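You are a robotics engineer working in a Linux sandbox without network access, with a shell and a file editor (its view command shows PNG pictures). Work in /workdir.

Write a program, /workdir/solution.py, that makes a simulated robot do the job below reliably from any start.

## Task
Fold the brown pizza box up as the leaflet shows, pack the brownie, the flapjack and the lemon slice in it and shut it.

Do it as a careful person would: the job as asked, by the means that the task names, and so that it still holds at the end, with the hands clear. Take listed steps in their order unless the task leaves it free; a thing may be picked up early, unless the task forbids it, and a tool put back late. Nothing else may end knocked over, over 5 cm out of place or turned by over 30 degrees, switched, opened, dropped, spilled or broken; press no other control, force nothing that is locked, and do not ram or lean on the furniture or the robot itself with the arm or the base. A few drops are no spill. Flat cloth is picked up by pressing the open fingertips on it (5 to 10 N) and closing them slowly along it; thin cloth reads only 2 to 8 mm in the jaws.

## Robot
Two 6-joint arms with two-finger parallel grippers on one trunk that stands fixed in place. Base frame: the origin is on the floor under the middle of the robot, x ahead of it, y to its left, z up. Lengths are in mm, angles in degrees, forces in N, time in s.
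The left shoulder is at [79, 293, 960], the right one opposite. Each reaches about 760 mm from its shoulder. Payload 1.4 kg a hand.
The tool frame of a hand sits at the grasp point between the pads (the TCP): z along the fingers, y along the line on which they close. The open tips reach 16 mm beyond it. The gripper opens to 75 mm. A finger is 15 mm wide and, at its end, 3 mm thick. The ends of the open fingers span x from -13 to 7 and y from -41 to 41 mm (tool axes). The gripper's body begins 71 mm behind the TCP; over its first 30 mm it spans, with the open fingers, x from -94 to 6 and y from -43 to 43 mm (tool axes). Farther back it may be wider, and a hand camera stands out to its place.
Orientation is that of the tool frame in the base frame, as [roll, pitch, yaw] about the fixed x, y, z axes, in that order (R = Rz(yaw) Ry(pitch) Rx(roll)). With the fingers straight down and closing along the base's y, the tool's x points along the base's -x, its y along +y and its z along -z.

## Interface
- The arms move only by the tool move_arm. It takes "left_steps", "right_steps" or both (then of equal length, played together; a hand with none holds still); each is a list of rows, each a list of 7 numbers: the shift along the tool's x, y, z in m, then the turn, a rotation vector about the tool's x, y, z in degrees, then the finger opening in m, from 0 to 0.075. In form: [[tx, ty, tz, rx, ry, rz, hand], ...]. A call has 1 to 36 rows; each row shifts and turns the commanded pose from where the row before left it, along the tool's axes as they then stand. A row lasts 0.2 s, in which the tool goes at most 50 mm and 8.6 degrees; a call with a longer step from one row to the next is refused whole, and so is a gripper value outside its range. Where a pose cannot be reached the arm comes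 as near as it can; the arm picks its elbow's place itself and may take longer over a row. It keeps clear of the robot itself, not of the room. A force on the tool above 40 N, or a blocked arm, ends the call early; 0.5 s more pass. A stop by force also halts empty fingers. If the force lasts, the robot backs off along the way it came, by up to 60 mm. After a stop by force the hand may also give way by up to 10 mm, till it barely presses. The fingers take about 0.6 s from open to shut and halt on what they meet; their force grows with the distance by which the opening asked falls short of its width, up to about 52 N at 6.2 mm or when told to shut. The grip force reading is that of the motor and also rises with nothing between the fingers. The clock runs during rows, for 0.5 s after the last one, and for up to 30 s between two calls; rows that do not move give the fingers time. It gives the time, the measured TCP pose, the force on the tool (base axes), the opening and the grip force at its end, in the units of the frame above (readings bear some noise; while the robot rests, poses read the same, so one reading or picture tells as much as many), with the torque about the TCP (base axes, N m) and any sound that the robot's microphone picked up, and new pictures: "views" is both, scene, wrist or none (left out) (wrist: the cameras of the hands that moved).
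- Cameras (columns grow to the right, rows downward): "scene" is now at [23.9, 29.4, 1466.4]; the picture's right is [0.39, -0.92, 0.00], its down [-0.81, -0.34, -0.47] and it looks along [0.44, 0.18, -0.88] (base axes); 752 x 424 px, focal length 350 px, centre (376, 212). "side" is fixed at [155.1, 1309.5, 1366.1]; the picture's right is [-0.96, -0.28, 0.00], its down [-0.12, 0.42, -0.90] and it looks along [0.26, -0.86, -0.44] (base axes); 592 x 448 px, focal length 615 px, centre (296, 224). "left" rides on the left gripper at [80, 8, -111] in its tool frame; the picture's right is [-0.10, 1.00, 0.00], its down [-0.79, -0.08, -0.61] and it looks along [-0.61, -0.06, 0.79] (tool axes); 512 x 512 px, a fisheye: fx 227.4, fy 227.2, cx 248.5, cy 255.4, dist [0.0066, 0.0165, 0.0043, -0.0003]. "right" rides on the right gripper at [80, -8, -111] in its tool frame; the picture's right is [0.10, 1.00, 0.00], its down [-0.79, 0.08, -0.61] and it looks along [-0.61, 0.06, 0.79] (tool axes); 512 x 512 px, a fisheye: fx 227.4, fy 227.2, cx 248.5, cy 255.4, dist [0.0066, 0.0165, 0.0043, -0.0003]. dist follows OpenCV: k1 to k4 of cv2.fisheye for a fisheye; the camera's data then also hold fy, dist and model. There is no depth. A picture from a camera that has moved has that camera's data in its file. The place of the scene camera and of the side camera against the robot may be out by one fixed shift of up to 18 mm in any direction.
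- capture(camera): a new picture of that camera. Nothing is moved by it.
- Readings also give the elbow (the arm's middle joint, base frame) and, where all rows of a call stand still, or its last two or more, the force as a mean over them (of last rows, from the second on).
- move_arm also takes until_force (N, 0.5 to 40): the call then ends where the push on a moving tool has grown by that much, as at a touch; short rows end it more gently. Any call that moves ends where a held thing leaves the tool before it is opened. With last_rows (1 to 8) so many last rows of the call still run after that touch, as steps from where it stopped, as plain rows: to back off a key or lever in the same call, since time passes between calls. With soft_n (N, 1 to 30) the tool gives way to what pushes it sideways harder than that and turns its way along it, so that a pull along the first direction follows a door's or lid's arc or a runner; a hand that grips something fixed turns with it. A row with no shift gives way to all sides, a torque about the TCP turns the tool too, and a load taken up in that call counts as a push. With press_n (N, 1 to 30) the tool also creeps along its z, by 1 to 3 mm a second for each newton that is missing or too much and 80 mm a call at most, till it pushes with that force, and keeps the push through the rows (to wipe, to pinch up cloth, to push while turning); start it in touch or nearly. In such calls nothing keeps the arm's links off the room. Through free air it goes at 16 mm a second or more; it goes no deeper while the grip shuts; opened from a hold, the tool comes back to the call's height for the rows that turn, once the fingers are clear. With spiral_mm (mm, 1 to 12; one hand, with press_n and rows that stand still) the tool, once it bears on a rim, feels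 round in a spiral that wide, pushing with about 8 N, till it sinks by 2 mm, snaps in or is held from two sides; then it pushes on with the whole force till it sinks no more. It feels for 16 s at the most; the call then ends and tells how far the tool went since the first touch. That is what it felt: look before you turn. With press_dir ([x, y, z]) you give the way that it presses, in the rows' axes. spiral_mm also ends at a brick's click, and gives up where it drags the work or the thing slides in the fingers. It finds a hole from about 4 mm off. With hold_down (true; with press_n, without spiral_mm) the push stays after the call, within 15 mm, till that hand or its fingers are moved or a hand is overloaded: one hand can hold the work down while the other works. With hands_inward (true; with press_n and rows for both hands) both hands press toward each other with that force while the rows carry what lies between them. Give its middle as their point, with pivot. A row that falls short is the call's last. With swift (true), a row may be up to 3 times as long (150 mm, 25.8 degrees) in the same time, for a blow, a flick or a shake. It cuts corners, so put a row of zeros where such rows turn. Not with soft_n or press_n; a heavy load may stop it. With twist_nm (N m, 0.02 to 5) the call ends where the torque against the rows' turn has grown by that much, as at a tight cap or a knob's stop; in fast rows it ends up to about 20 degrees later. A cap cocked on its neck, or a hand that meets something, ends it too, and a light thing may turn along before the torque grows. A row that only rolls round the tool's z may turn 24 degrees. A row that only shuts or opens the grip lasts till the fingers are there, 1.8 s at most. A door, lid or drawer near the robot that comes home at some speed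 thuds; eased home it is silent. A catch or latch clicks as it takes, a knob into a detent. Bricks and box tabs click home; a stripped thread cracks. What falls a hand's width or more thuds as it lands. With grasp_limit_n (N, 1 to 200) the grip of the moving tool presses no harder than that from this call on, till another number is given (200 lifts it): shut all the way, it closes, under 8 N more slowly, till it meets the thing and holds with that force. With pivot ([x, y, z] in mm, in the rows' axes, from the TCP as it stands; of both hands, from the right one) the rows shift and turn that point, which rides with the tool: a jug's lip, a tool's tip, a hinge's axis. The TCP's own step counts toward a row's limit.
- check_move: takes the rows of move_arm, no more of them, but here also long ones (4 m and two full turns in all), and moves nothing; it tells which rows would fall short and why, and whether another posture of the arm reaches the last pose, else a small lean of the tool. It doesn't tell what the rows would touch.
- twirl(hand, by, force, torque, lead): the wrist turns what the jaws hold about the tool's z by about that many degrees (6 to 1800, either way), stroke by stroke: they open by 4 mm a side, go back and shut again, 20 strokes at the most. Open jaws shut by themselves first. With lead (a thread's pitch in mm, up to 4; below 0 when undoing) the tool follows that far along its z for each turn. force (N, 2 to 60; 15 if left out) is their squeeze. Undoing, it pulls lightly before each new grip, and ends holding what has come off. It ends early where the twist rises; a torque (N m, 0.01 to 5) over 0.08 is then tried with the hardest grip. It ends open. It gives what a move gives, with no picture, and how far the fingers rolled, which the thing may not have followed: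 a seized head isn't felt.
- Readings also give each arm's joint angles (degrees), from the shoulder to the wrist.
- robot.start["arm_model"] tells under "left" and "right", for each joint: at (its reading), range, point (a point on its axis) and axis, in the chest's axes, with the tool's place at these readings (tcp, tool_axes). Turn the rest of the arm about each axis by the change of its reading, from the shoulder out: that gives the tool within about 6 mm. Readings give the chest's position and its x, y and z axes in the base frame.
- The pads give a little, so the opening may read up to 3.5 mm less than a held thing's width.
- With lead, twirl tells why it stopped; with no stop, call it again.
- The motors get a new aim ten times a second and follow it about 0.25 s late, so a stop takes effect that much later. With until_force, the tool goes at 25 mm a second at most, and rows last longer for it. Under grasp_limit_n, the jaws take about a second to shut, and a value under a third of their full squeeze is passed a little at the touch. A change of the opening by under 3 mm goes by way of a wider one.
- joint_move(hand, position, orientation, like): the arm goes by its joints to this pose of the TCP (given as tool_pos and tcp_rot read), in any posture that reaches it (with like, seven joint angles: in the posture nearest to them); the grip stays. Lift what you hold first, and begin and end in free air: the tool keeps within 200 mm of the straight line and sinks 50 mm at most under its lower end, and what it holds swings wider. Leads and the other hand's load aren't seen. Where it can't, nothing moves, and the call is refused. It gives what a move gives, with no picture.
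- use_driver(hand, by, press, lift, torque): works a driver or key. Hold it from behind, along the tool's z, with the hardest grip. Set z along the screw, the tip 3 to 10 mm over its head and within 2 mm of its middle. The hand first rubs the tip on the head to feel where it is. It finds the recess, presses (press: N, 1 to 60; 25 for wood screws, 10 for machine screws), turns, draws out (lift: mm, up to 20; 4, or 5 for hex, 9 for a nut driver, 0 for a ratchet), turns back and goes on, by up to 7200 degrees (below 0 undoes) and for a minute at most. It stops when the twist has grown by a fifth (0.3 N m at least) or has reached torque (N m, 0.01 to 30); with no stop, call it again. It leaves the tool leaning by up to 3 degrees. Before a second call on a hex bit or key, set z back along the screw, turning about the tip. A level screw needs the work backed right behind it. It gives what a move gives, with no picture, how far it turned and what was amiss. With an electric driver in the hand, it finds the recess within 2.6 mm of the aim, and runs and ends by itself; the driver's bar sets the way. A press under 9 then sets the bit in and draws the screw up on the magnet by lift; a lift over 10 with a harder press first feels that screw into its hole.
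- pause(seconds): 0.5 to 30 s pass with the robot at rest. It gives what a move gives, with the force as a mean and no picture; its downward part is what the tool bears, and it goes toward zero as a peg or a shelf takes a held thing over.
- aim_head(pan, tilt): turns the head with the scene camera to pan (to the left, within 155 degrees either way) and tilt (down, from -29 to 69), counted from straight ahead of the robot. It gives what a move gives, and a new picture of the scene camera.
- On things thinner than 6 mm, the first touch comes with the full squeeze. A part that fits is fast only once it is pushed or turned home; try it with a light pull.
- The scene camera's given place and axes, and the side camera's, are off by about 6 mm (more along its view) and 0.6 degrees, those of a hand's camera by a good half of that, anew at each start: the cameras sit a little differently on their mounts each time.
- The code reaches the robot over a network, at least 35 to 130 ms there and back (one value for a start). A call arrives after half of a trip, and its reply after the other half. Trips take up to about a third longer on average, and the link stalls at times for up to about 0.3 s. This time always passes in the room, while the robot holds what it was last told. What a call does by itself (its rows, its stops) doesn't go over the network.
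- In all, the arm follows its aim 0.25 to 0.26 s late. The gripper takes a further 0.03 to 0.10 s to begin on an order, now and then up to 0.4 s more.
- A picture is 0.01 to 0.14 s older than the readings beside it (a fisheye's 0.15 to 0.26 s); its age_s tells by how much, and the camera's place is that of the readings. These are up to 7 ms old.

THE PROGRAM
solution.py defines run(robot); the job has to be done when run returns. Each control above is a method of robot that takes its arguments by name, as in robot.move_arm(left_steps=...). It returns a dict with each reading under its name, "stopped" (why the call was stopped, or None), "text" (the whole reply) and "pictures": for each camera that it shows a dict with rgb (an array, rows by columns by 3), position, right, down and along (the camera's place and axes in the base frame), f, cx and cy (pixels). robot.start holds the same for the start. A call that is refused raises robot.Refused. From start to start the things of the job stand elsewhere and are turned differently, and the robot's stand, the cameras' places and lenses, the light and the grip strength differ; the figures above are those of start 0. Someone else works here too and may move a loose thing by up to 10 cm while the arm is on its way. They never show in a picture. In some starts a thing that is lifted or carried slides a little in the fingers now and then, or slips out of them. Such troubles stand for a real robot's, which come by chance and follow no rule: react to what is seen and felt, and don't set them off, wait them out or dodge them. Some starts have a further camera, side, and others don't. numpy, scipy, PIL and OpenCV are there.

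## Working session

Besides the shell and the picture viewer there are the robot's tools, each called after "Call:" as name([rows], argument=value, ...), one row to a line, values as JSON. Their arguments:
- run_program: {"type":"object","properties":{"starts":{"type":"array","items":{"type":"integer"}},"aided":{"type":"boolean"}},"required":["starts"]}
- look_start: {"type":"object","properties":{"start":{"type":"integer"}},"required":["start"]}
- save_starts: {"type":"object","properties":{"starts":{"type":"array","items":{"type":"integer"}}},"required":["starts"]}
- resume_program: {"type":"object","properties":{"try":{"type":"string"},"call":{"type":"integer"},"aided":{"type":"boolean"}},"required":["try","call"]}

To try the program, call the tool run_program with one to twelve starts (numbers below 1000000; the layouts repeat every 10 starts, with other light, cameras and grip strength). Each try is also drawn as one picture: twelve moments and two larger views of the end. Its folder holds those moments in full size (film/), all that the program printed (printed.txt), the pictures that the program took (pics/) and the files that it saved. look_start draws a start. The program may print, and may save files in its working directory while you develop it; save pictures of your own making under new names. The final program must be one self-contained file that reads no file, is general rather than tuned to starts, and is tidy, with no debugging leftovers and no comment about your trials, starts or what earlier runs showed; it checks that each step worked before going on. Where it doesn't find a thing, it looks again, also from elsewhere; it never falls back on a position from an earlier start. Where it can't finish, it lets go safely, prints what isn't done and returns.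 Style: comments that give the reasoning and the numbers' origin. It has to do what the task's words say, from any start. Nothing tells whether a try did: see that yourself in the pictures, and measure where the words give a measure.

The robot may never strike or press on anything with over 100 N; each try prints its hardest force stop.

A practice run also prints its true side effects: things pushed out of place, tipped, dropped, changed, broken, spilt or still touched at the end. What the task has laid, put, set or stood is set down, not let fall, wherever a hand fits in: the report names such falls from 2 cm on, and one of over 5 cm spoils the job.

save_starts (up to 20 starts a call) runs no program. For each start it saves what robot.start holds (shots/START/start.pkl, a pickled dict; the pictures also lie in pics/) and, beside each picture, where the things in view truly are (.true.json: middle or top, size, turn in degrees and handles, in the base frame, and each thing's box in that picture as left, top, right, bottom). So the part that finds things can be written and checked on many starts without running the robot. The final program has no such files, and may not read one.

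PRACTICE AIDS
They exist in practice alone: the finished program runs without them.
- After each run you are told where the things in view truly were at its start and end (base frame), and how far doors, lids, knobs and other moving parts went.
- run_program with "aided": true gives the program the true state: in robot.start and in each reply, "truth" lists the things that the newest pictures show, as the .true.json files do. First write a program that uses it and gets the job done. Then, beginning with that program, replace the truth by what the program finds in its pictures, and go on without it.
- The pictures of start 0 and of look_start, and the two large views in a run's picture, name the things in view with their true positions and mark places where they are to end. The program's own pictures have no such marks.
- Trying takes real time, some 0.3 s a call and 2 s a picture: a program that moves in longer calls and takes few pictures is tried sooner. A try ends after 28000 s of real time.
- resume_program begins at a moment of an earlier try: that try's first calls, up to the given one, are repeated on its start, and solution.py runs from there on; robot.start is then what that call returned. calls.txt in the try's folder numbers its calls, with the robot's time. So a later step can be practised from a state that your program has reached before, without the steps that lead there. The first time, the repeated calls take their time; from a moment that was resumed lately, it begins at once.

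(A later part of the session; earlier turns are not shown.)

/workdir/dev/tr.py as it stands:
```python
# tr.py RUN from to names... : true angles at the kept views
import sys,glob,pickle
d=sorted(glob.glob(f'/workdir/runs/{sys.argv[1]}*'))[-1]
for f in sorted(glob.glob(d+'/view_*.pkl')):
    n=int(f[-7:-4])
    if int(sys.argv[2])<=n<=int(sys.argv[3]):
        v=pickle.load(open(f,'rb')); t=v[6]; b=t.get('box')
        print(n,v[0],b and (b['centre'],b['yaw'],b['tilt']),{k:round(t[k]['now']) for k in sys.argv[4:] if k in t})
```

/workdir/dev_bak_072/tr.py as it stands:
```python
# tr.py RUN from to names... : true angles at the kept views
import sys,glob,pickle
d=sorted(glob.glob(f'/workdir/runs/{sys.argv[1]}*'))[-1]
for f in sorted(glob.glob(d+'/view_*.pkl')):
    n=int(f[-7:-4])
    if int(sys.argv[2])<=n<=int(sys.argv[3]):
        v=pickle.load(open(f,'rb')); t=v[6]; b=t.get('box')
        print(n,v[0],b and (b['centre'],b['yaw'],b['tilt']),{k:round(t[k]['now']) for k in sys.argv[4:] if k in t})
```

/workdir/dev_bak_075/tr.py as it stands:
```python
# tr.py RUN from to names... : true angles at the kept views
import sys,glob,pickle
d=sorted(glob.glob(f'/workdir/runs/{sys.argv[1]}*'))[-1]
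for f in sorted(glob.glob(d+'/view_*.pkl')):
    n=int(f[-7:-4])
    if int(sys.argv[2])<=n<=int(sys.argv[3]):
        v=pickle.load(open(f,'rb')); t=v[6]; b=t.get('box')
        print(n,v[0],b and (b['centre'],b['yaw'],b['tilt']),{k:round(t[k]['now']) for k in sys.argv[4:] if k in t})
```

```bash
cd /workdir; ./lg 077_start56 230 | awk '/MARK K7/{f=1} f' | grep -vE '^ fit|^T ' | head -75
```

```text
== MARK K7 call 282 t 645.5
V 285 lid [443.7 28.5 44.6] err [0.2 -4.6 -1.6] front 90/90 top 80/84 inner 100/96 back 29/ lid 8/ flap 0/-1 side+ 90/89 fe+ 90/90 be+ 90/86 side- 90/89 fe- 90/90 be- 90/92
 289 pinched grip 54.1 gap 2 tips [119. 258.3 115.9] [119. 259.5 114.3] F [4.8 -0.3 -0.1]
 291 over grip 53.9 gap 2.4 tips [59.5 252.3 129.2] [60.6 251. 130.9] F [1.3 -2.5 1.3]
V 297 lid [438.2 32.1 44.8] err [-4.4 -1.1 -0.4] front 90/90 top 80/84 inner 100/97 back 31/ lid 6/ flap 0/-1 side+ 90/89 fe+ 90/90 be+ 90/86 wing+ 93/88 side- 90/89 fe- 90/90 be- 90/92
== MARK wing+ call 297 t 684.7
V 300 lid [435.4 27.7 44.2] err [-13.1 -0.5 -1.] front 90/90 top 80/84 inner 100/97 back 28/ lid 9/5 flap 0/-1 side+ 90/89 fe+ 90/90 be+ 90/ wing+ 89/88 side- 90/89 fe- 90/90 be- 90/92
 303 pinched grip 54.3 gap 2.3 tips [-118.6 257.2 109.6] [-118.6 255.8 111.4] F [-0.3 1.2 1.]
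 305 over grip 54.1 gap 2.3 tips [-53.7 248.9 127.7] [-52.6 250.1 126.1] F [0.7 -2. 3.1]
V 311 lid [437.4 27.2 45.5] err [-9.2 2. 0.3] front 90/90 top 80/84 inner 100/97 back 29/ lid 8/6 flap 0/-1 side+ 90/89 fe+ 90/90 be+ 90/ wing+ 89/88 side- 90/89 fe- 90/90 be- 90/92 wing- -333/
V 314 lid [441.6 29.4 44.5] err [-7. 2.2 0.3] front 90/90 top 80/84 inner 100/97 back 32/ lid 5/6 flap 0/-1 side+ 90/89 fe+ 90/90 be+ 90/ wing+ 89/88 side- 90/89 fe- 90/90 be- 90/92 wing- -333/
 318 pinched grip 41.3 gap 0.2 tips [-116.3 248.5 125.5] [-116.2 248.4 125.6] F [-0.2 1.2 0.8]
!! folding the lids wing the fingers did not get the card
V 325 lid [436.7 37.1 45.2] err [-3.8 3. 0.1] front 90/ top 80/83 inner 100/ back 32/33 lid 7/5 flap 0/-1 side+ 90/89 fe+ 90/ be+ 90/86 wing+ 89/88 side- 90/89 fe- 90/ be- 90/92 wing- 90/89
== MARK wing- call 325 t 753.5
 confirm [4.9 -5.9 -0.6] [4.9 -5.9 -0.6] [313, 313, 197]
 336 wall grip 53.6 gap 8.3 tips [-17.7 -96.3 8.8] [-17.7 -88. 8.8] F [-0.3 -0.6 2.4]
V 339 lid [427.7 91. -8.5] err [-5.7 4.9 2.4] front 90/90 top 80/84 inner 100/97 back 36/33 lid 2/ side+ 90/89 fe+ 90/90 be+ 90/86 wing+ 89/ side- 90/89 fe- 90/90 be- 90/92 wing- 89/89
 343 pinched grip 41.6 gap 0 tips [-15.2 301.4 155.1] [-15.2 301.4 155.1] F [2.7 4.5 1.]
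!! folding the lids flap the fingers did not get the card
V 350 lid [437.9 97.9 -12.3] err [-1.5 6.8 -0.5] front 90/ top 80/84 inner 100/ back 39/35 lid 1/5 flap 36/-1 side+ 90/89 fe+ 90/ be+ 90/86 wing+ 89/88 side- 90/89 fe- 90/90 be- 90/92 wing- 89/89
 confirm [1.2 -9.6 0.5] [3.3 -1.4 -0.3] [328, 289, 209]
 360 wall grip 54.6 gap 8.4 tips [-11.5 -98. 18.4] [-11.5 -89.6 18.4] F [-2.9 -3.4 1.2]
V 363 lid [427.7 94.6 -11.1] err [-3.7 1.5 -0.3] front 90/90 top 80/84 inner 100/96 back 35/ lid 4/ flap 36/-1 side+ 90/89 fe+ 90/90 be+ 90/86 wing+ 89/ side- 90/89 fe- 90/90 be- 90/92 wing- 89/89
 369 pinched grip 41.7 gap 0 tips [-19.4 285.1 161.9] [-19.4 285.1 161.9] F [-0.4 -0.5 1.4]
!! folding the lids flap the fingers did not get the card
V 376 lid [434.3 102.8 -12.5] err [-1. 6.7 -0.7] front 90/ top 80/84 inner 100/ back 36/32 lid 0/4 flap 42/-1 side+ 90/89 fe+ 90/ be+ 90/86 wing+ 89/88 side- 90/89 fe- 90/90 be- 90/92 wing- 89/89
 confirm [0.6 -10.4 0.5] [2.8 -2.2 -0.3] [329, 284, 230]
 385 wall grip 54 gap 8.9 tips [-8.4 -96.5 19.4] [-8.4 -87.6 19.4] F [0. 1.3 -0.2]
V 388 lid [425.6 95.2 -10.8] err [-3.8 4.1 0.] front 90/90 top 80/84 inner 100/97 back 31/ lid 4/ flap 42/-1 side+ 90/89 fe+ 90/90 be+ 90/86 wing+ 89/ side- 90/89 fe- 90/90 be- 90/92 wing- 89/89
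 394 pinched grip 40.5 gap 0 tips [-20.4 292.7 141.3] [-20.4 292.7 141.3] F [-1.2 -0.3 1.2]
!! folding the lids flap the fingers did not get the card
V 401 lid [432.8 103.7 -12.4] err [-0.6 6.6 -0.5] front 90/ top 80/83 inner 100/ back 32/29 lid 0/4 flap 45/-1 side+ 90/89 fe+ 90/ be+ 90/86 wing+ 89/88 side- 90/89 fe- 90/90 be- 90/92 wing- 89/89
 confirm [1.4 -9.3 0.3] [3.3 -1.9 -0.3] [323, 282, 180]
 410 wall grip 53.8 gap 8.7 tips [-9.4 -98.3 19.5] [-9.5 -89.6 19.4] F [2.3 5.2 -0.4]
V 413 lid [426. 95.8 -11.] err [-4.3 4.7 -0.1] front 90/90 top 80/83 inner 100/97 back 30/30 lid 3/ flap 45/ side+ 90/89 fe+ 90/90 be+ 90/86 wing+ 89/ side- 90/89 fe- 90/90 be- 90/92 wing- 89/89
 419 pinched grip 41.5 gap 0.3 tips [-17.5 299.5 132.5] [-17.5 299.8 132.4] F [0.3 -0.1 1.6]
!! folding the lids flap the fingers did not get the card
V 426 lid [434.3 100.3 -12.4] err [-0.1 6.2 -0.5] front 90/ top 80/83 inner 100/ back 31/28 lid 0/3 flap 46/-1 side+ 90/89 fe+ 90/ be+ 90/86 wing+ 89/88 side- 90/89 fe- 90/90 be- 90/92 wing- 89/89
 confirm [-0.1 -9.8 0.4] [1.8 -2.5 -0.2] [323, 284, 259]
 436 wall grip 53.6 gap 8.6 tips [-12.9 -100.9 17.4] [-12.8 -92.3 17.3] F [-1.2 -2.5 1.8]
V 439 lid [427.1 95.2 -10.8] err [-3.3 5.1 0.1] front 90/90 top 80/83 inner 100/98 back 28/28 lid 3/ flap 46/ side+ 90/89 fe+ 90/90 be+ 90/86 wing+ 89/ side- 90/89 fe- 90/90 be- 90/92 wing- 89/89
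 443 pinched grip 37.7 gap 0.1 tips [-23.8 303.7 128.6] [-23.8 303.8 128.6] F [-1.2 -0.9 1.2]
!! folding the lids flap the fingers did not get the card
V 450 lid [434.8 93.7 -12.] err [-1.6 0.5 -0.2] front 90/ top 80/82 inner 100/ back 26/28 lid 4/3 flap 31/-1 side+ 90/89 fe+ 90/ be+ 90/86 wing+ 89/88 side- 90/89 fe- 90/90 be- 90/92 wing- 89/89
 confirm [1.5 -4.5 -0.3] [1.5 -4.4 -0.3] [355, 355, 258]
 460 wall grip 53.9 gap 8.7 tips [-7.7 -95.3 22.5] [-7.6 -86.6 22.6] F [0.6 1.5 0.2]
V 463 lid [427.5 95. -11.1] err [-4.8 4.8 -0.3] front 90/90 top 80/82 inner 100/98 back 26/28 lid 3/ flap 31/ side+ 90/89 fe+ 90/90 be+ 90/86 wing+ 89/ side- 90/89 fe- 90/90 be- 90/92 wing- 89/89
 469 pinched grip 10.9 gap 3 tips [-19.7 305.9 132.8] [-19.7 308.7 131.8] F [3.5 3.1 0.9]
 470 over grip 9.1 gap 2.9 tips [-20.4 302.3 79.5] [-20.3 303.8 82.] F [0.4 -0.5 2.3]
V 476 lid [430.2 95.4 -11.7] err [-1.2 2.3 -0.9] front 90/90 top 80/82 inner 100/98 back 20/19 lid 4/ flap 74/ side+ 90/89 fe+ 90/90 be+ 90/86 wing+ 89/ side- 90/89 fe- 90/90 be- 90/92 wing- 89/89
== MARK flap call 476 t 1011
== MARK K8 call 476 t 1011
V 482 look [421.5 16.7 21.1] err [-3. -1.4 -1.] front 90/90 top 80/82 inner 100/97 back 19/19 lid 4/ flap 68/72 side+ 90/89 fe+ 90/90 be+ 90/86 wing+ 89/ side- 90/89 fe- 90/90 be- 90/92 wing- 89/
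 cake brownie 0.76
 cake flapjack 0.82
 cake lemon slice 0.78
V 485 found brownie [356.4 -213.1 82.2] err [-3.9 1. -0.9]
V 485 found flapjack [469.2 -276.2 -75.8] err [-4.3 -0.5 1.]
V 485 found lemon slice [595.4 -243.5 14.6] err [-4.9 -1.1 -1.6]
== MARK M call 485 t 1030
 cake brownie 0.70
V 487 hover brownie [354. -216.8 82.] err [-6.3 -2.7 -1.2]
 494 round r at [-158.1 -203.4 5.] miss [-5. 0.4 -1.6] F [2.8 -0.1 -2.3] gap 64
 495 cake grip 11.7 gap 40.4 tips [-143.3 -214.2 4.1] [-178.4 -194.3 4.8] F [3.3 0.3 -1.]
 confirm [2. -1.5 0.1] [2. -1.5 0.1] [385, 385, 386]
 slid -24
 504 laid grip 8.5 gap 39.8 tips [-30.9 16.3 7.5] [-30.9 56.1 7.5] F [0.5 -0.8 4.9]
V 510 look [420. 16.6 21.2] err [-4.6 -1.5 -0.9] front 90/90 top 80/82 inner 100/97 back 18/19 lid 5/ flap 68/72 side+ 90/89 fe+ 90/90 be+ 90/86 wing+ 89/ side- 90/89 fe- 90/90 be- 90/92 wing- 89/
 cake brownie 0.75
V 511 inside brownie [393.6 72.7 15.4] err [0.2 -1.3 0.2]
 cake flapjack 0.83
V 513 hover flapjack [468.2 -278.2 -77.4] err [-5.3 -2.4 -0.5]
 520 round r at [-59.8 -280.8 5.5] miss [0.1 -0.4 -1.1] F [-0.1 0.1 1.9] gap 64.1
 521 cake grip 14.9 gap 39.8 tips [-80.3 -278.1 5.] [-40.9 -283.9 5.] F [-0.2 0.9 2.6]
```

```bash
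cd /workdir; ./lg 077_start51 230 | awk '/MARK K7/{f=1} /MARK K8/{f=0} f' | grep -vE '^ fit|^T ' | head -30; ./lg 077_start51 330 | grep -B3 -A3 'ears in a move'
```

```text
== MARK K7 call 314 t 758.4
V 317 lid [441. 35.3 44.3] err [-5.9 2.1 0.1] front 90/90 top 80/80 inner 100/100 back 33/ lid 5/ flap 0/-2 side+ 90/89 fe+ 90/90 be+ 90/87 side- 90/89 fe- 90/90 be- 90/91
 321 pinched grip 50.6 gap 2.1 tips [118.4 254.1 118.2] [118.4 255.4 116.6] F [4.9 -0.3 -0.1]
 323 over grip 51.3 gap 2.1 tips [57.8 251.5 133.] [58.8 250.4 134.5] F [1.5 -2.9 2.5]
V 329 lid [437.3 38.4 44.9] err [-7.7 5.2 0.7] front 90/90 top 80/80 inner 100/101 back 33/ lid 4/ flap 0/-4 side+ 90/89 fe+ 90/90 be+ 90/86 wing+ 90/89 side- 90/89 fe- 90/90 be- 90/91
== MARK wing+ call 329 t 799.9
V 332 lid [444.2 32.5 43.6] err [-8.7 8.3 -0.6] front 90/90 top 80/80 inner 100/101 back 35/ lid 2/6 flap 0/-4 side+ 90/89 fe+ 90/90 be+ 90/ wing+ 89/89 side- 90/89 fe- 90/90 be- 90/91
 337 pinched grip 51 gap 1.9 tips [-120.3 259.6 113.9] [-120.3 258.5 115.4] F [-0.3 1.2 0.8]
 339 over grip 51 gap 1.9 tips [-55.9 247.8 132.4] [-55.1 248.8 131.1] F [0.9 -2.6 2.9]
V 345 lid [442.6 29.7 44.6] err [-11.3 6.6 0.4] front 90/90 top 80/79 inner 100/101 back 32/ lid 5/7 flap 0/-4 side+ 90/89 fe+ 90/90 be+ 90/ wing+ 89/89 side- 90/89 fe- 90/90 be- 90/91 wing- 33/
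V 348 lid [440.1 28.5 44.7] err [-11.9 5.3 0.5] front 90/90 top 80/79 inner 100/101 back 32/ lid 5/7 flap 0/-4 side+ 90/89 fe+ 90/90 be+ 90/ wing+ 89/89 side- 90/89 fe- 90/90 be- 90/91 wing- 33/
 351 pinched grip 39.7 gap 0 tips [-114.8 248. 129.2] [-114.8 248. 129.2] F [-0.5 1.2 1.1]
!! folding the lids wing the fingers did not get the card
V 358 lid [438.1 33. 45.8] err [-5.8 5.9 0.6] front 90/ top 80/ inner 100/ back 33/32 lid 7/7 flap 0/-4 side+ 90/89 fe+ 90/ be+ 90/86 wing+ 89/89 side- 90/89 fe- 90/90 be- 90/91 wing- 93/90
== MARK wing- call 358 t 871.1
 confirm [7.3 -8.7 -0.8] [7.2 -8.6 -0.9] [308, 305, 166]
 369 wall grip 50.9 gap 8.7 tips [-9. -97.8 19.3] [-9. -89.1 19.3] F [-8.2 2.6 1.]
V 372 lid [425.8 97.9 -10.9] err [-6.9 7.8 0.9] front 90/90 top 80/80 inner 100/101 back 36/32 lid 2/ side+ 90/89 fe+ 90/90 be+ 90/86 wing+ 89/ side- 90/89 fe- 90/90 be- 90/91 wing- 89/90
 378 pinched grip 51.1 gap 2.1 tips [-19.9 292.6 151.4] [-19.9 294.1 150.] F [4.1 4.8 0.4]
 379 over grip 51.4 gap 1.8 tips [-19.4 287.6 111.4] [-19.4 288.3 113.1] F [0.2 0.1 3.1]
V 385 lid [423.1 100.9 -12.] err [-8.6 8.8 0.8] front 90/90 top 80/79 inner 100/101 back 37/ flap 89/68 side+ 90/89 fe+ 90/90 be+ 90/86 wing+ 89/ side- 90/89 fe- 90/90 be- 90/91 wing- 89/90
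== MARK flap call 385 t 923.8
 confirm [-2.5 1.4 0.1] [-2.5 1.4 0.1] [275, 275, 261]
 # 191 [stopped in row 6 (right hand) the force on the tool passed its limit at 40 N (the readings are from after the stop); the commanded pose is now the measured one]
 ## [left_tool_pos [411.9, 182.1, 761.3], left_contact_force [-0.6, -0.1, 4.6], left_finger_gap 70.6, left_joint angles [18.6, 30.9, 0, 120, 8.3, 89.7, -1.3], right_tool_pos [535, -36.3, 767.1], right_contact_force [-2.5, -1.2, 1.6], right_finger_gap 30, right_joint angles [23.4, 59, 0, 68.1, 35.9, 86.5, 80.5]]
!! folding the ears in a move was cut short stopped in row 6 (right hand) the force on the tool passed its limit at 40 N (the readings are from after the stop); the commanded pose is now the measured one
 fit 253 281
V 195 look [419. 112.9 4.3] err [1.4 1.8 0.1] side+ 82/82 fe+ 1/1 be+ 87/86 side- 85/85 fe- -5/-4 be- 92/93
 confirm [-3. -0.4 -0.] [-3. -0.4 -0.] [298, 298, 218]
```

```bash
cd /workdir; cat dev/c_see.py
```

```text
# ---------------------------------------------------------------- seeing

# Colours as the logs of red over blue ("warmth") and of red over green: light and shade leave these as they are.
COLOURS = {'grey': (0, 0), 'card': (0.42, 0.16), 'brownie': (0.42, 0.28), 'flapjack': (0.93, 0.32), 'lemon slice': (1.04, 0.13)}
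CAKES = ('brownie', 'flapjack', 'lemon slice')
WARM = 0.22      # half way from grey to card


class View:
    """A picture with its camera's place p and axes R (columns: right, down, along)."""

    def __init__(self, picture):
        self.lens = {k: v for k, v in picture.items() if k in ('f', 'fy', 'cx', 'cy', 'dist')}
        self.lens['cx'] -= 0.5       # the arrays count from a pixel's middle, the lens from its corner
        self.lens['cy'] -= 0.9
        self.p = vec(*picture['position'])
        self.R = Rotation.from_matrix(np.c_[picture['right'], picture['down'], picture['along']]).as_matrix()
        self.rgb = gaussian_filter(np.asarray(picture['rgb'], np.float32), (0.6, 0.6, 0))
        # Most bright things in view (table, wall, leaflet) are grey, which tells the exposure and the colour cast.
        logs = np.log(self.rgb + 4)
        logs -= np.median(logs[logs[..., 2] > np.percentile(logs[..., 2], 85)], 0)
        self.blue, self.hue = logs[..., 2], logs[..., :1] - logs[..., :0:-1]
        self.warmth = self.hue[..., 0]
        dark = (self.blue < -0.8) & (self.warmth < 0.15)      # the hands, and what is in their way
        self.robot = cv2.dilate(cv2.morphologyEx(dark.astype(np.float32), cv2.MORPH_OPEN, np.ones((3, 3))), np.ones((5, 5)))

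    def coloured(self, name):
        """Where the picture has a thing's colour."""
        hue = gaussian_filter(self.hue, (0.8, 0.8, 0))
        off = {n: np.linalg.norm((hue - c) * (1, 2), axis=2) for n, c in COLOURS.items()}
        return np.float32((off[name] == np.min(list(off.values()), 0)) & (off[name] < 0.3))

    def pixels(self, P):
        x, y, z = np.moveaxis((P - self.p) @ self.R, -1, 0)
        L = self.lens
        if 'dist' in L:
            r = np.hypot(x, y) + 1e-9
            t = np.arctan2(r, z)
            s = t * np.polyval([*L['dist'][::-1], 1], t * t) / r
        else:
            s = 1 / np.maximum(z, 1e-3)
        return np.stack([L['cx'] + L['f'] * x * s, L['cy'] + L.get('fy', L['f']) * y * s], -1)

    def ray(self, u, v):
        L = self.lens
        x, y = (u - L['cx']) / L['f'], (v - L['cy']) / L.get('fy', L['f'])
        if 'dist' not in L:
            return self.R @ unit((x, y, 1))
        t = r = np.hypot(x, y) + 1e-9
        for _ in range(12):
            t = r / np.polyval([*L['dist'][::-1], 1], t * t)
        return self.R @ vec(np.sin(t) * x / r, np.sin(t) * y / r, np.cos(t))

    def shows(self, uv):
        h, w = self.warmth.shape
        ok = (uv[..., 0] > 4) & (uv[..., 0] < w - 5) & (uv[..., 1] > 4) & (uv[..., 1] < h - 5)
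        if 'dist' in self.lens:
            ok &= np.hypot(uv[..., 0] - self.lens['cx'], uv[..., 1] - self.lens['cy']) < 248
        return ok


def sample(image, uv):
    return map_coordinates(image, [uv[..., 1], uv[..., 0]], order=1, mode='nearest')


def rims(thing, sides, pick):
    """Outline points in the room, each on the given side of its face's thickness."""
    R, t = thing.poses()
    face = thing.faces.face[pick]
    return np.einsum('nij,nj->ni', R[face], thing.faces.at[pick] + sides[:, None] * UP) + t[face]


class Outline:
    """Where a camera should see a thing's faces end in front of something else."""

    def __init__(self, thing, view, only=None):
        faces = thing.faces
        R, t = thing.poses()
        pick = np.nonzero(np.isin(faces.face, range(len(R)) if only is None else only))[0]
        P, N = rims(thing, np.zeros(len(pick)), pick), R[faces.face[pick], :, 2]
        O = np.einsum('nij,nj->ni', R[faces.face[pick]], faces.out[pick])
        w = np.cross(P - view.p, np.cross(N, O))
        w *= (np.where(np.sum(w * O, 1) < 0, -1, 1) / (np.linalg.norm(w, axis=1) + 1e-9))[:, None]
        sides = faces.half * np.sign(np.sum(w * N, 1))
        P = P + sides[:, None] * N
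        # A ray just outside the outline has to pass every face, or meet it well behind.
        rays = P + 1.5 * w - view.p
        behind = np.full(len(P), np.inf)
        for Rk, tk, hull in zip(R, t, faces.hulls):
            eye, d = (view.p - tk) @ Rk, rays @ Rk
            far = -eye[2] / np.where(abs(d[:, 2]) < 1e-9, 1e-9, d[:, 2])
            inside = ((eye[:2] + far[:, None] * d[:, :2]) @ hull[:, :2].T + hull[:, 2] < 0.5).all(1)
            behind = np.where(inside & (far > 0), np.minimum(behind, (far - 1) * np.linalg.norm(rays, axis=1)), behind)
        uv = view.pixels(P)
        keep = (behind > 12) & view.shows(uv)
        self.view, self.pick, self.sides, self.uv = view, pick[keep], sides[keep], uv[keep]
        self.clear = np.isinf(behind[keep])
        along = view.pixels(P[keep] + np.cross(N, O)[keep]) - self.uv
        self.m = np.c_[along[:, 1], -along[:, 0]] / (np.linalg.norm(along, axis=1)[:, None] + 1e-9)
        self.m *= np.where(np.sum(self.m * (view.pixels((P + w)[keep]) - self.uv), 1) < 0, -1, 1)[:, None]

    def steps(self, reach):
        """The best step across the outline within so many pixels: its place, its height, and whether
        the thing shows there at all. Card and cakes are darker in blue than the table, and a cut
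        edge is darker than the card behind it."""
        view, s = self.view, np.arange(-reach - 3.5, reach + 3.51, 0.5)
        X = self.uv[:, None] + s[None, :, None] * self.m[:, None]
        along = self.m[:, None, ::-1] * (1.5, -1.5)
        blue = sum(sample(view.blue, X + k * along) for k in (-1, 0, 1)) / 3
        warm = sample(view.warmth, X)
        inner, outer = warm[:, :-12], warm[:, 12:]
        score = (blue[:, 8:-4] - blue[:, 4:-8]) * (inner > WARM) * np.where(self.clear[:, None], inner - outer > 0.15, outer > WARM)
        k, rows = (np.minimum(score, 0.25 + 0.3 * score) * (1 - 0.3 * (s[6:-6] / (reach + 1)) ** 2)).argmax(1), np.arange(len(X))
        k = k.clip(1, score.shape[1] - 2)
        a, b, c = score[rows, k - 1], score[rows, k], score[rows, k + 1]
        d = s[6:-6][k] + np.clip(0.25 * (a - c) / np.minimum(a - 2 * b + c, -1e-6), -0.5, 0.5)
        hidden = sample(view.robot, self.uv) > 0.3
        return self.uv + d[:, None] * self.m, np.where(hidden, 0, b), ~hidden


def agreement(thing, views, only=None, reach=1.0):
    """Of the outline's points that show, how many have an edge under them, and how many there are."""
    found = [Outline(thing, view, only).steps(reach) for view in views]
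    return sum(np.clip(height / 0.16, 0, 1).sum() for _, height, _ in found), sum(shown.sum() for _, _, shown in found)


def refine(thing, views, spread, reaches=(6, 3, 1.5), only=None):
    """Fits a thing's place and some of its angles to the edges in the pictures. `spread` tells by how
    much each of them may be off: 'place' (x, y, yaw), or a crease."""
    names = [n for n in spread if n != 'place']
    start = np.r_[thing.place, [thing.angles[n] for n in names]]
    size = np.r_[spread['place'], [spread[n] for n in names]]

    def posed(x):
        return thing.moved(x[:3], **dict(zip(names, x[3:])))
    x = start
    for reach in reaches:
        marks = []
        for view in views:
            line = Outline(posed(x), view, only)
            found, height, _ = line.steps(reach)
            ok = height > 0.1
            marks.append((view, line.sides[ok], line.pick[ok], found[ok], line.m[ok] * np.where(line.clear[ok], 1, 0.5)[:, None]))

        def misfit(x):
            now = posed(x)
            return np.concatenate([np.sum((view.pixels(rims(now, sides, pick)) - found) * m, 1)
                                   for view, sides, pick, found, m in marks] + [(x - start) / size])
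        x = least_squares(misfit, x, loss='cauchy', f_scale=max(0.5, reach / 4), x_scale=size, max_nfev=25).x
    return posed(x)


def scan(box, views, name, least=0):
    """Tries a crease at all angles, the front and the back wall together with the creases that hang on
    them. The likeliest few are fitted, and that is kept whose edges are then best seen."""
    # Unless the inner wall is right in, the front wall springs back by 40 degrees or more.
    tries = {'front': [dict(front=a, top=b / 2, inner=b / 2) for a in range(0, 51, 5) for b in range(0, 121, 10)]
             + [dict(front=90, top=80, inner=100)],
             'back': [dict(back=a, lid=b) for a in range(0, 96, 6) for b in range(0, 97, 4)]
             }.get(name, [{name: a} for a in range(least, 88 if 'side' in name else 125, 3)])

    def merit(box, reach=1.5):
        hits, count = agreement(box, views, family(name), reach)
        return hits - 0.45 * count
    boxes = [box.moved(**angles) for angles in tries]
    if len(tries[0]) > 1:
        spread = {'place': (3, 3, 2), **dict.fromkeys(tries[0], 5.0)}
        boxes = [refine(b, views, spread, (4, 2)) for b in sorted(boxes, key=lambda b: merit(b, 4))[-5:]]
    return max(boxes, key=merit)


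CELL = 3.0      # mm a pixel in pictures of the table from straight above


def from_above(view, low, high):
    """Points of a patch of the table, where they lie in the picture, and whether they show."""
    x, y = np.meshgrid(np.arange(low[0], high[0], CELL), np.arange(low[1], high[1], CELL))
    P = np.stack([x, y, np.full_like(x, TABLE)], -1)
    uv = view.pixels(P)
    return P, uv, view.shows(uv) & ((P - view.p) @ view.R[:, 2] > 0)


def shadow(thing, view, low, shape, grow=0.0):
    """The part of a patch of the table that a thing hides from a camera."""
    mask = np.zeros(shape, np.uint8)
    for P in thing.corners():
        d = P - view.p
        d[:, 2] = np.minimum(d[:, 2], -30)
        flat = view.p[:2] + d[:, :2] * ((TABLE - view.p[2]) / d[:, 2:])
        cv2.fillPoly(mask, [np.round((flat - low) / CELL * 16).astype(np.int32)], 1, shift=4)
    return cv2.distanceTransform(1 - mask, cv2.DIST_L2, 3) * CELL <= grow


def search(thing, view, within, turns, others=()):
    """Slides the thing's shape over the table, at each of the turns. Returns the best place and a score
    of 1 at most: how much of a 12 mm rim inside its outline is dark or brown, and outside it is not,
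    times the share of its middle that has its colour."""
    size = 12 * CELL + max(np.linalg.norm(P[:, :2] - thing.place[:2], axis=1).max() + 1.5 * (P[:, 2].max() - TABLE) for P in thing.corners())
    low = thing.place[:2] - size
    P, uv, shown = from_above(view, low - within, low + 2 * size + within)
    solid = np.float32((view.warmth > WARM) | (view.blue < -0.55))
    if thing.name == 'card':      # cakes count as part of the box, since they may lie in it
        own = np.float32(view.warmth > WARM)
    else:                         # for a cake, card and the other cakes count as ground
        own = view.coloured(thing.name)
        solid *= 1 - cv2.morphologyEx(sum(view.coloured(n) for n in ('card', *CAKES) if n != thing.name), cv2.MORPH_OPEN, np.ones((5, 5)))
    shown &= sample(view.robot * (1 - cv2.dilate(own, np.ones((9, 9)))), uv) < 0.5
    for other in others:
        shown &= ~shadow(other, view, low - within, shown.shape, 6)
    solid, own = (2 * sample(solid, uv) - 1) * shown, np.where(shown, sample(own, uv), 0.3)

    def mean(image, weight):
        return cv2.matchTemplate(np.float32(image), np.float32(weight / abs(weight).sum()), cv2.TM_CCORR)
    best = (-np.inf, None)
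    for spin in turns:
        mask = shadow(thing.moved(thing.place + (0, 0, spin)), view, low, (int(2 * size / CELL),) * 2).astype(np.uint8)
        inside, outside = (cv2.distanceTransform(m, cv2.DIST_L2, 3) * CELL for m in (mask, 1 - mask))
        score = mean(solid, np.where(mask, inside < 13, -1.0 * (outside < 13))) * np.minimum(1.4 * mean(own, 1.0 * (inside > 9)), 1)
        row, column = np.unravel_index(score.argmax(), score.shape)
        if score.max() > best[0]:
            best = score.max(), thing.moved(thing.place + (*(vec(column, row) * CELL - within), spin))
    return best[1], best[0]


def table_edges(view):
    """The x of the table's near edge and the y of its right end: long straight steps from grey up to white."""
    P, uv, shown = from_above(view, (170, -650), (700, 500))
    blue = sample(view.blue, uv)
    grey = shown & (sample(view.warmth, uv) < WARM)

    def edge(blue, grey):
        step = np.clip(blue[:, 4:] - blue[:, :-4], 0, 0.3) * (grey[:, 4:] & grey[:, :-4] & (blue[:, 4:] > -0.35))
        return gaussian_filter(step.sum(0), 1).argmax() + 2
    near = edge(blue, grey)
    return P[0, near, 0], P[edge(blue[:200, near:].T, grey[:200, near:].T), 0, 1]


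def fit_camera(view, box, shift, spin, reaches):
    """Moves a camera, which may be out by so many mm and degrees, until the flat blank's outline falls
    on its picture. Returns the fit's information matrix, or None where the outline is not there."""
    prior = np.repeat((shift, spin), 3) / 0.3      # against a scatter of 0.3 pixels
    start, x = (view.p, view.R), np.zeros(6)

    def place(x):
        view.p, view.R = start[0] + x[:3], turn(x[3:]) @ start[1]
    for reach in reaches:
        line = Outline(box, view)
        found, height, _ = line.steps(reach)
        ok = height > 0.15
        P = rims(box, line.sides[ok], line.pick[ok])

        def misfit(x):
            place(x)
            return np.r_[np.sum((view.pixels(P) - found[ok]) * line.m[ok], 1), x / prior]
        fit = least_squares(misfit, x, loss='cauchy', f_scale=max(0.5, reach / 6))
        x = fit.x
        place(x)
    if np.sum(abs(fit.fun[:-6]) < 0.7) < max(70, 0.65 * ok.sum()):
        place(np.zeros(6))
        return None
    return fit.jac.T @ fit.jac


def tip_offset(view, p, R, gap):
    """How far the fingers' ends lie from where the camera's data put them (tool axes).
    Each finger's end is the topmost point of a dark shape; it is the corner at x = 7."""
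    rays = []
    half = gap / 2 + 1.5
    for s in (-1, 1):
        guess = view.pixels(p + R @ vec(7, s * half, 16))
        u, v = np.meshgrid(np.arange(-14, 14, 0.25), np.arange(-14, 14, 0.25))
        grey = sample(view.rgb[..., 0], np.stack([u + guess[0], v + guess[1]], -1))
        dark, light = np.percentile(grey, 3), np.median(grey[:40])
        shape = grey < (dark + light) / 2
        count, label = cv2.connectedComponents(shape.astype(np.uint8))
        if light < 1.7 * dark or not shape[-1].any():
            return None
        shape = label == np.bincount(label[-1][shape[-1]]).argmax()
        top = np.nonzero(shape.any(1))[0][0]
        if top < 4 or top > 96:
            return None
        rays.append(view.ray(guess[0] + u[top:top + 4][shape[top:top + 4]].mean(), guess[1] + v[top, 0]))
    far = np.linalg.lstsq(np.c_[-rays[0], rays[1]], 2 * half * R[:, 1], rcond=None)[0]
    return R.T @ (view.p + (far[0] * rays[0] + far[1] * rays[1]) / 2 - p) - vec(7, 0, 16)


# How far an arm's faults may be expected to go: joint zeros, base, camera (degrees and mm).
FAULT_SIZE = vec(1.5, 1.5, 1.5, 2.5, 2, 2.5, 6, 6, 6, 1, 1, 1, 4, 4, 4, 1, 1, 2)


def calibrate(arms, places, sightings):
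    """Fits both arms' faults, and the places where the blank has lain, to the hand cameras' views of it."""
    def misfit(x):
        boxes, out = [Box(*place) for place in x[36:].reshape(-1, 3)], []
        for hand, q, way, (lens_p, lens_R), k, (p_in_box, R_in_box), weight in sightings:
            p, R = arms[hand].mount(q, way, x[:18] if hand == 'left' else x[18:36])
            out.append(weight @ np.r_[p + R @ lens_p - boxes[k].at(*p_in_box), turn_of(R @ lens_R @ (boxes[k].R @ R_in_box).T)])
        return np.r_[np.ravel(out), x[:36] / np.tile(FAULT_SIZE, 2), (x[36:] - np.ravel(places)) / 30]

    fit = least_squares(misfit, np.r_[arms['left'].fault, arms['right'].fault, np.ravel(places)], loss='soft_l1', f_scale=2, ftol=1e-4)
    arms['left'].fault, arms['right'].fault = fit.x[:18], fit.x[18:36]
    LOG('resid', fit.fun[:6 * len(sightings)].reshape(-1, 6).std(0))   #D
    return list(fit.x[36:].reshape(-1, 3))
```

```bash
cd /workdir/dev; cat vv.py; python3 tr.py 077_start56 325 365 back lid flap; sed -n '334,347p' ../runs/077_start56/calls.txt | cut -c1-150; python3 vv.py 077_start56 339 350 363
```

```text
# vv.py RUN n n n ... : draws kept views with the model of that moment
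exec(''.join(open('/workdir/dev/'+f).read() for f in ['a_core.py','b_box.py','c_see.py','d_job0.py','z_dev.py']))
import glob,sys
from util import save,grid
LOG=print
def kept(run,n):
    d=sorted(glob.glob(f'/workdir/runs/{run}*'))[-1]
    cam,p,R,pic,box,cakes,truth,g=pickle.load(open(f'{d}/view_{int(n):03d}.pkl','rb'))
    pic['rgb']=cv2.imdecode(pic['rgb'],1); v=View(pic); v.p,v.R=p,R
    return v,obj(box),obj(cakes),truth,g
def draw(view,things,k=1,crop=None):
    im=(255*(view.rgb/np.percentile(view.rgb,99)).clip(0,1)**.8).astype(np.uint8)
    im=cv2.resize(im,None,fx=k,fy=k,interpolation=cv2.INTER_CUBIC)
    for t in things:
        L=Outline(t,view); f,h,s=L.steps(1.5)
        for uv,hh,ss in zip(L.uv,h,s): cv2.circle(im,tuple(((uv+.5)*k-.5).round().astype(int).tolist()),0 if k<2 else 1,(0,255,0) if hh>.1 else (255,0,0) if ss else (0,0,255),-1)
    if 'dist' in view.lens: im=im[::-1,::-1]
    else: im=im[:,120:632]; im=np.pad(im,((0,88),(0,0),(0,0))) if k==1 else im
    return np.ascontiguousarray(im if crop is None else im[crop[1]*k:crop[3]*k,crop[0]*k:crop[2]*k])
if __name__=='__main__' and sys.argv[0]=='vv.py':
    ims=[]
    for n in sys.argv[2:]:
        v,b,c,t,g=kept(sys.argv[1],n); im=draw(v,[b]); cv2.putText(im,n,(3,14),0,.5,(255,255,0),1); ims.append(im)
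    save('a',grid(ims,min(3,len(ims))))
325 left ([452.0, 37.0, 741.0], 45.0, 0) {'back': 33, 'lid': 5, 'flap': -1}
327 right ([452.0, 37.0, 741.0], 45.0, 0) {'flap': -1}
339 left ([445.0, 89.0, 751.0], -11.0, 5) {'back': 33}
350 left ([451.0, 94.0, 741.0], -12.0, 0) {'back': 35, 'lid': 5, 'flap': -1}
352 right ([451.0, 94.0, 741.0], -12.0, 0) {'back': 35}
363 left ([443.0, 96.0, 753.0], -11.0, 6) {'flap': -1}
334 765.3 s move_arm
335 766.0 s move_arm
336 768.0 s move_arm
337 771.0 s move_arm
338 772.2 s move_arm
339 772.3 s capture
340 774.8 s move_arm
341 775.6 s move_arm
342 776.8 s move_arm
343 779.4 s move_arm
344 780.8 s move_arm
345 782.2 s move_arm
346 784.8 s move_arm
347 786.4 s move_arm
```

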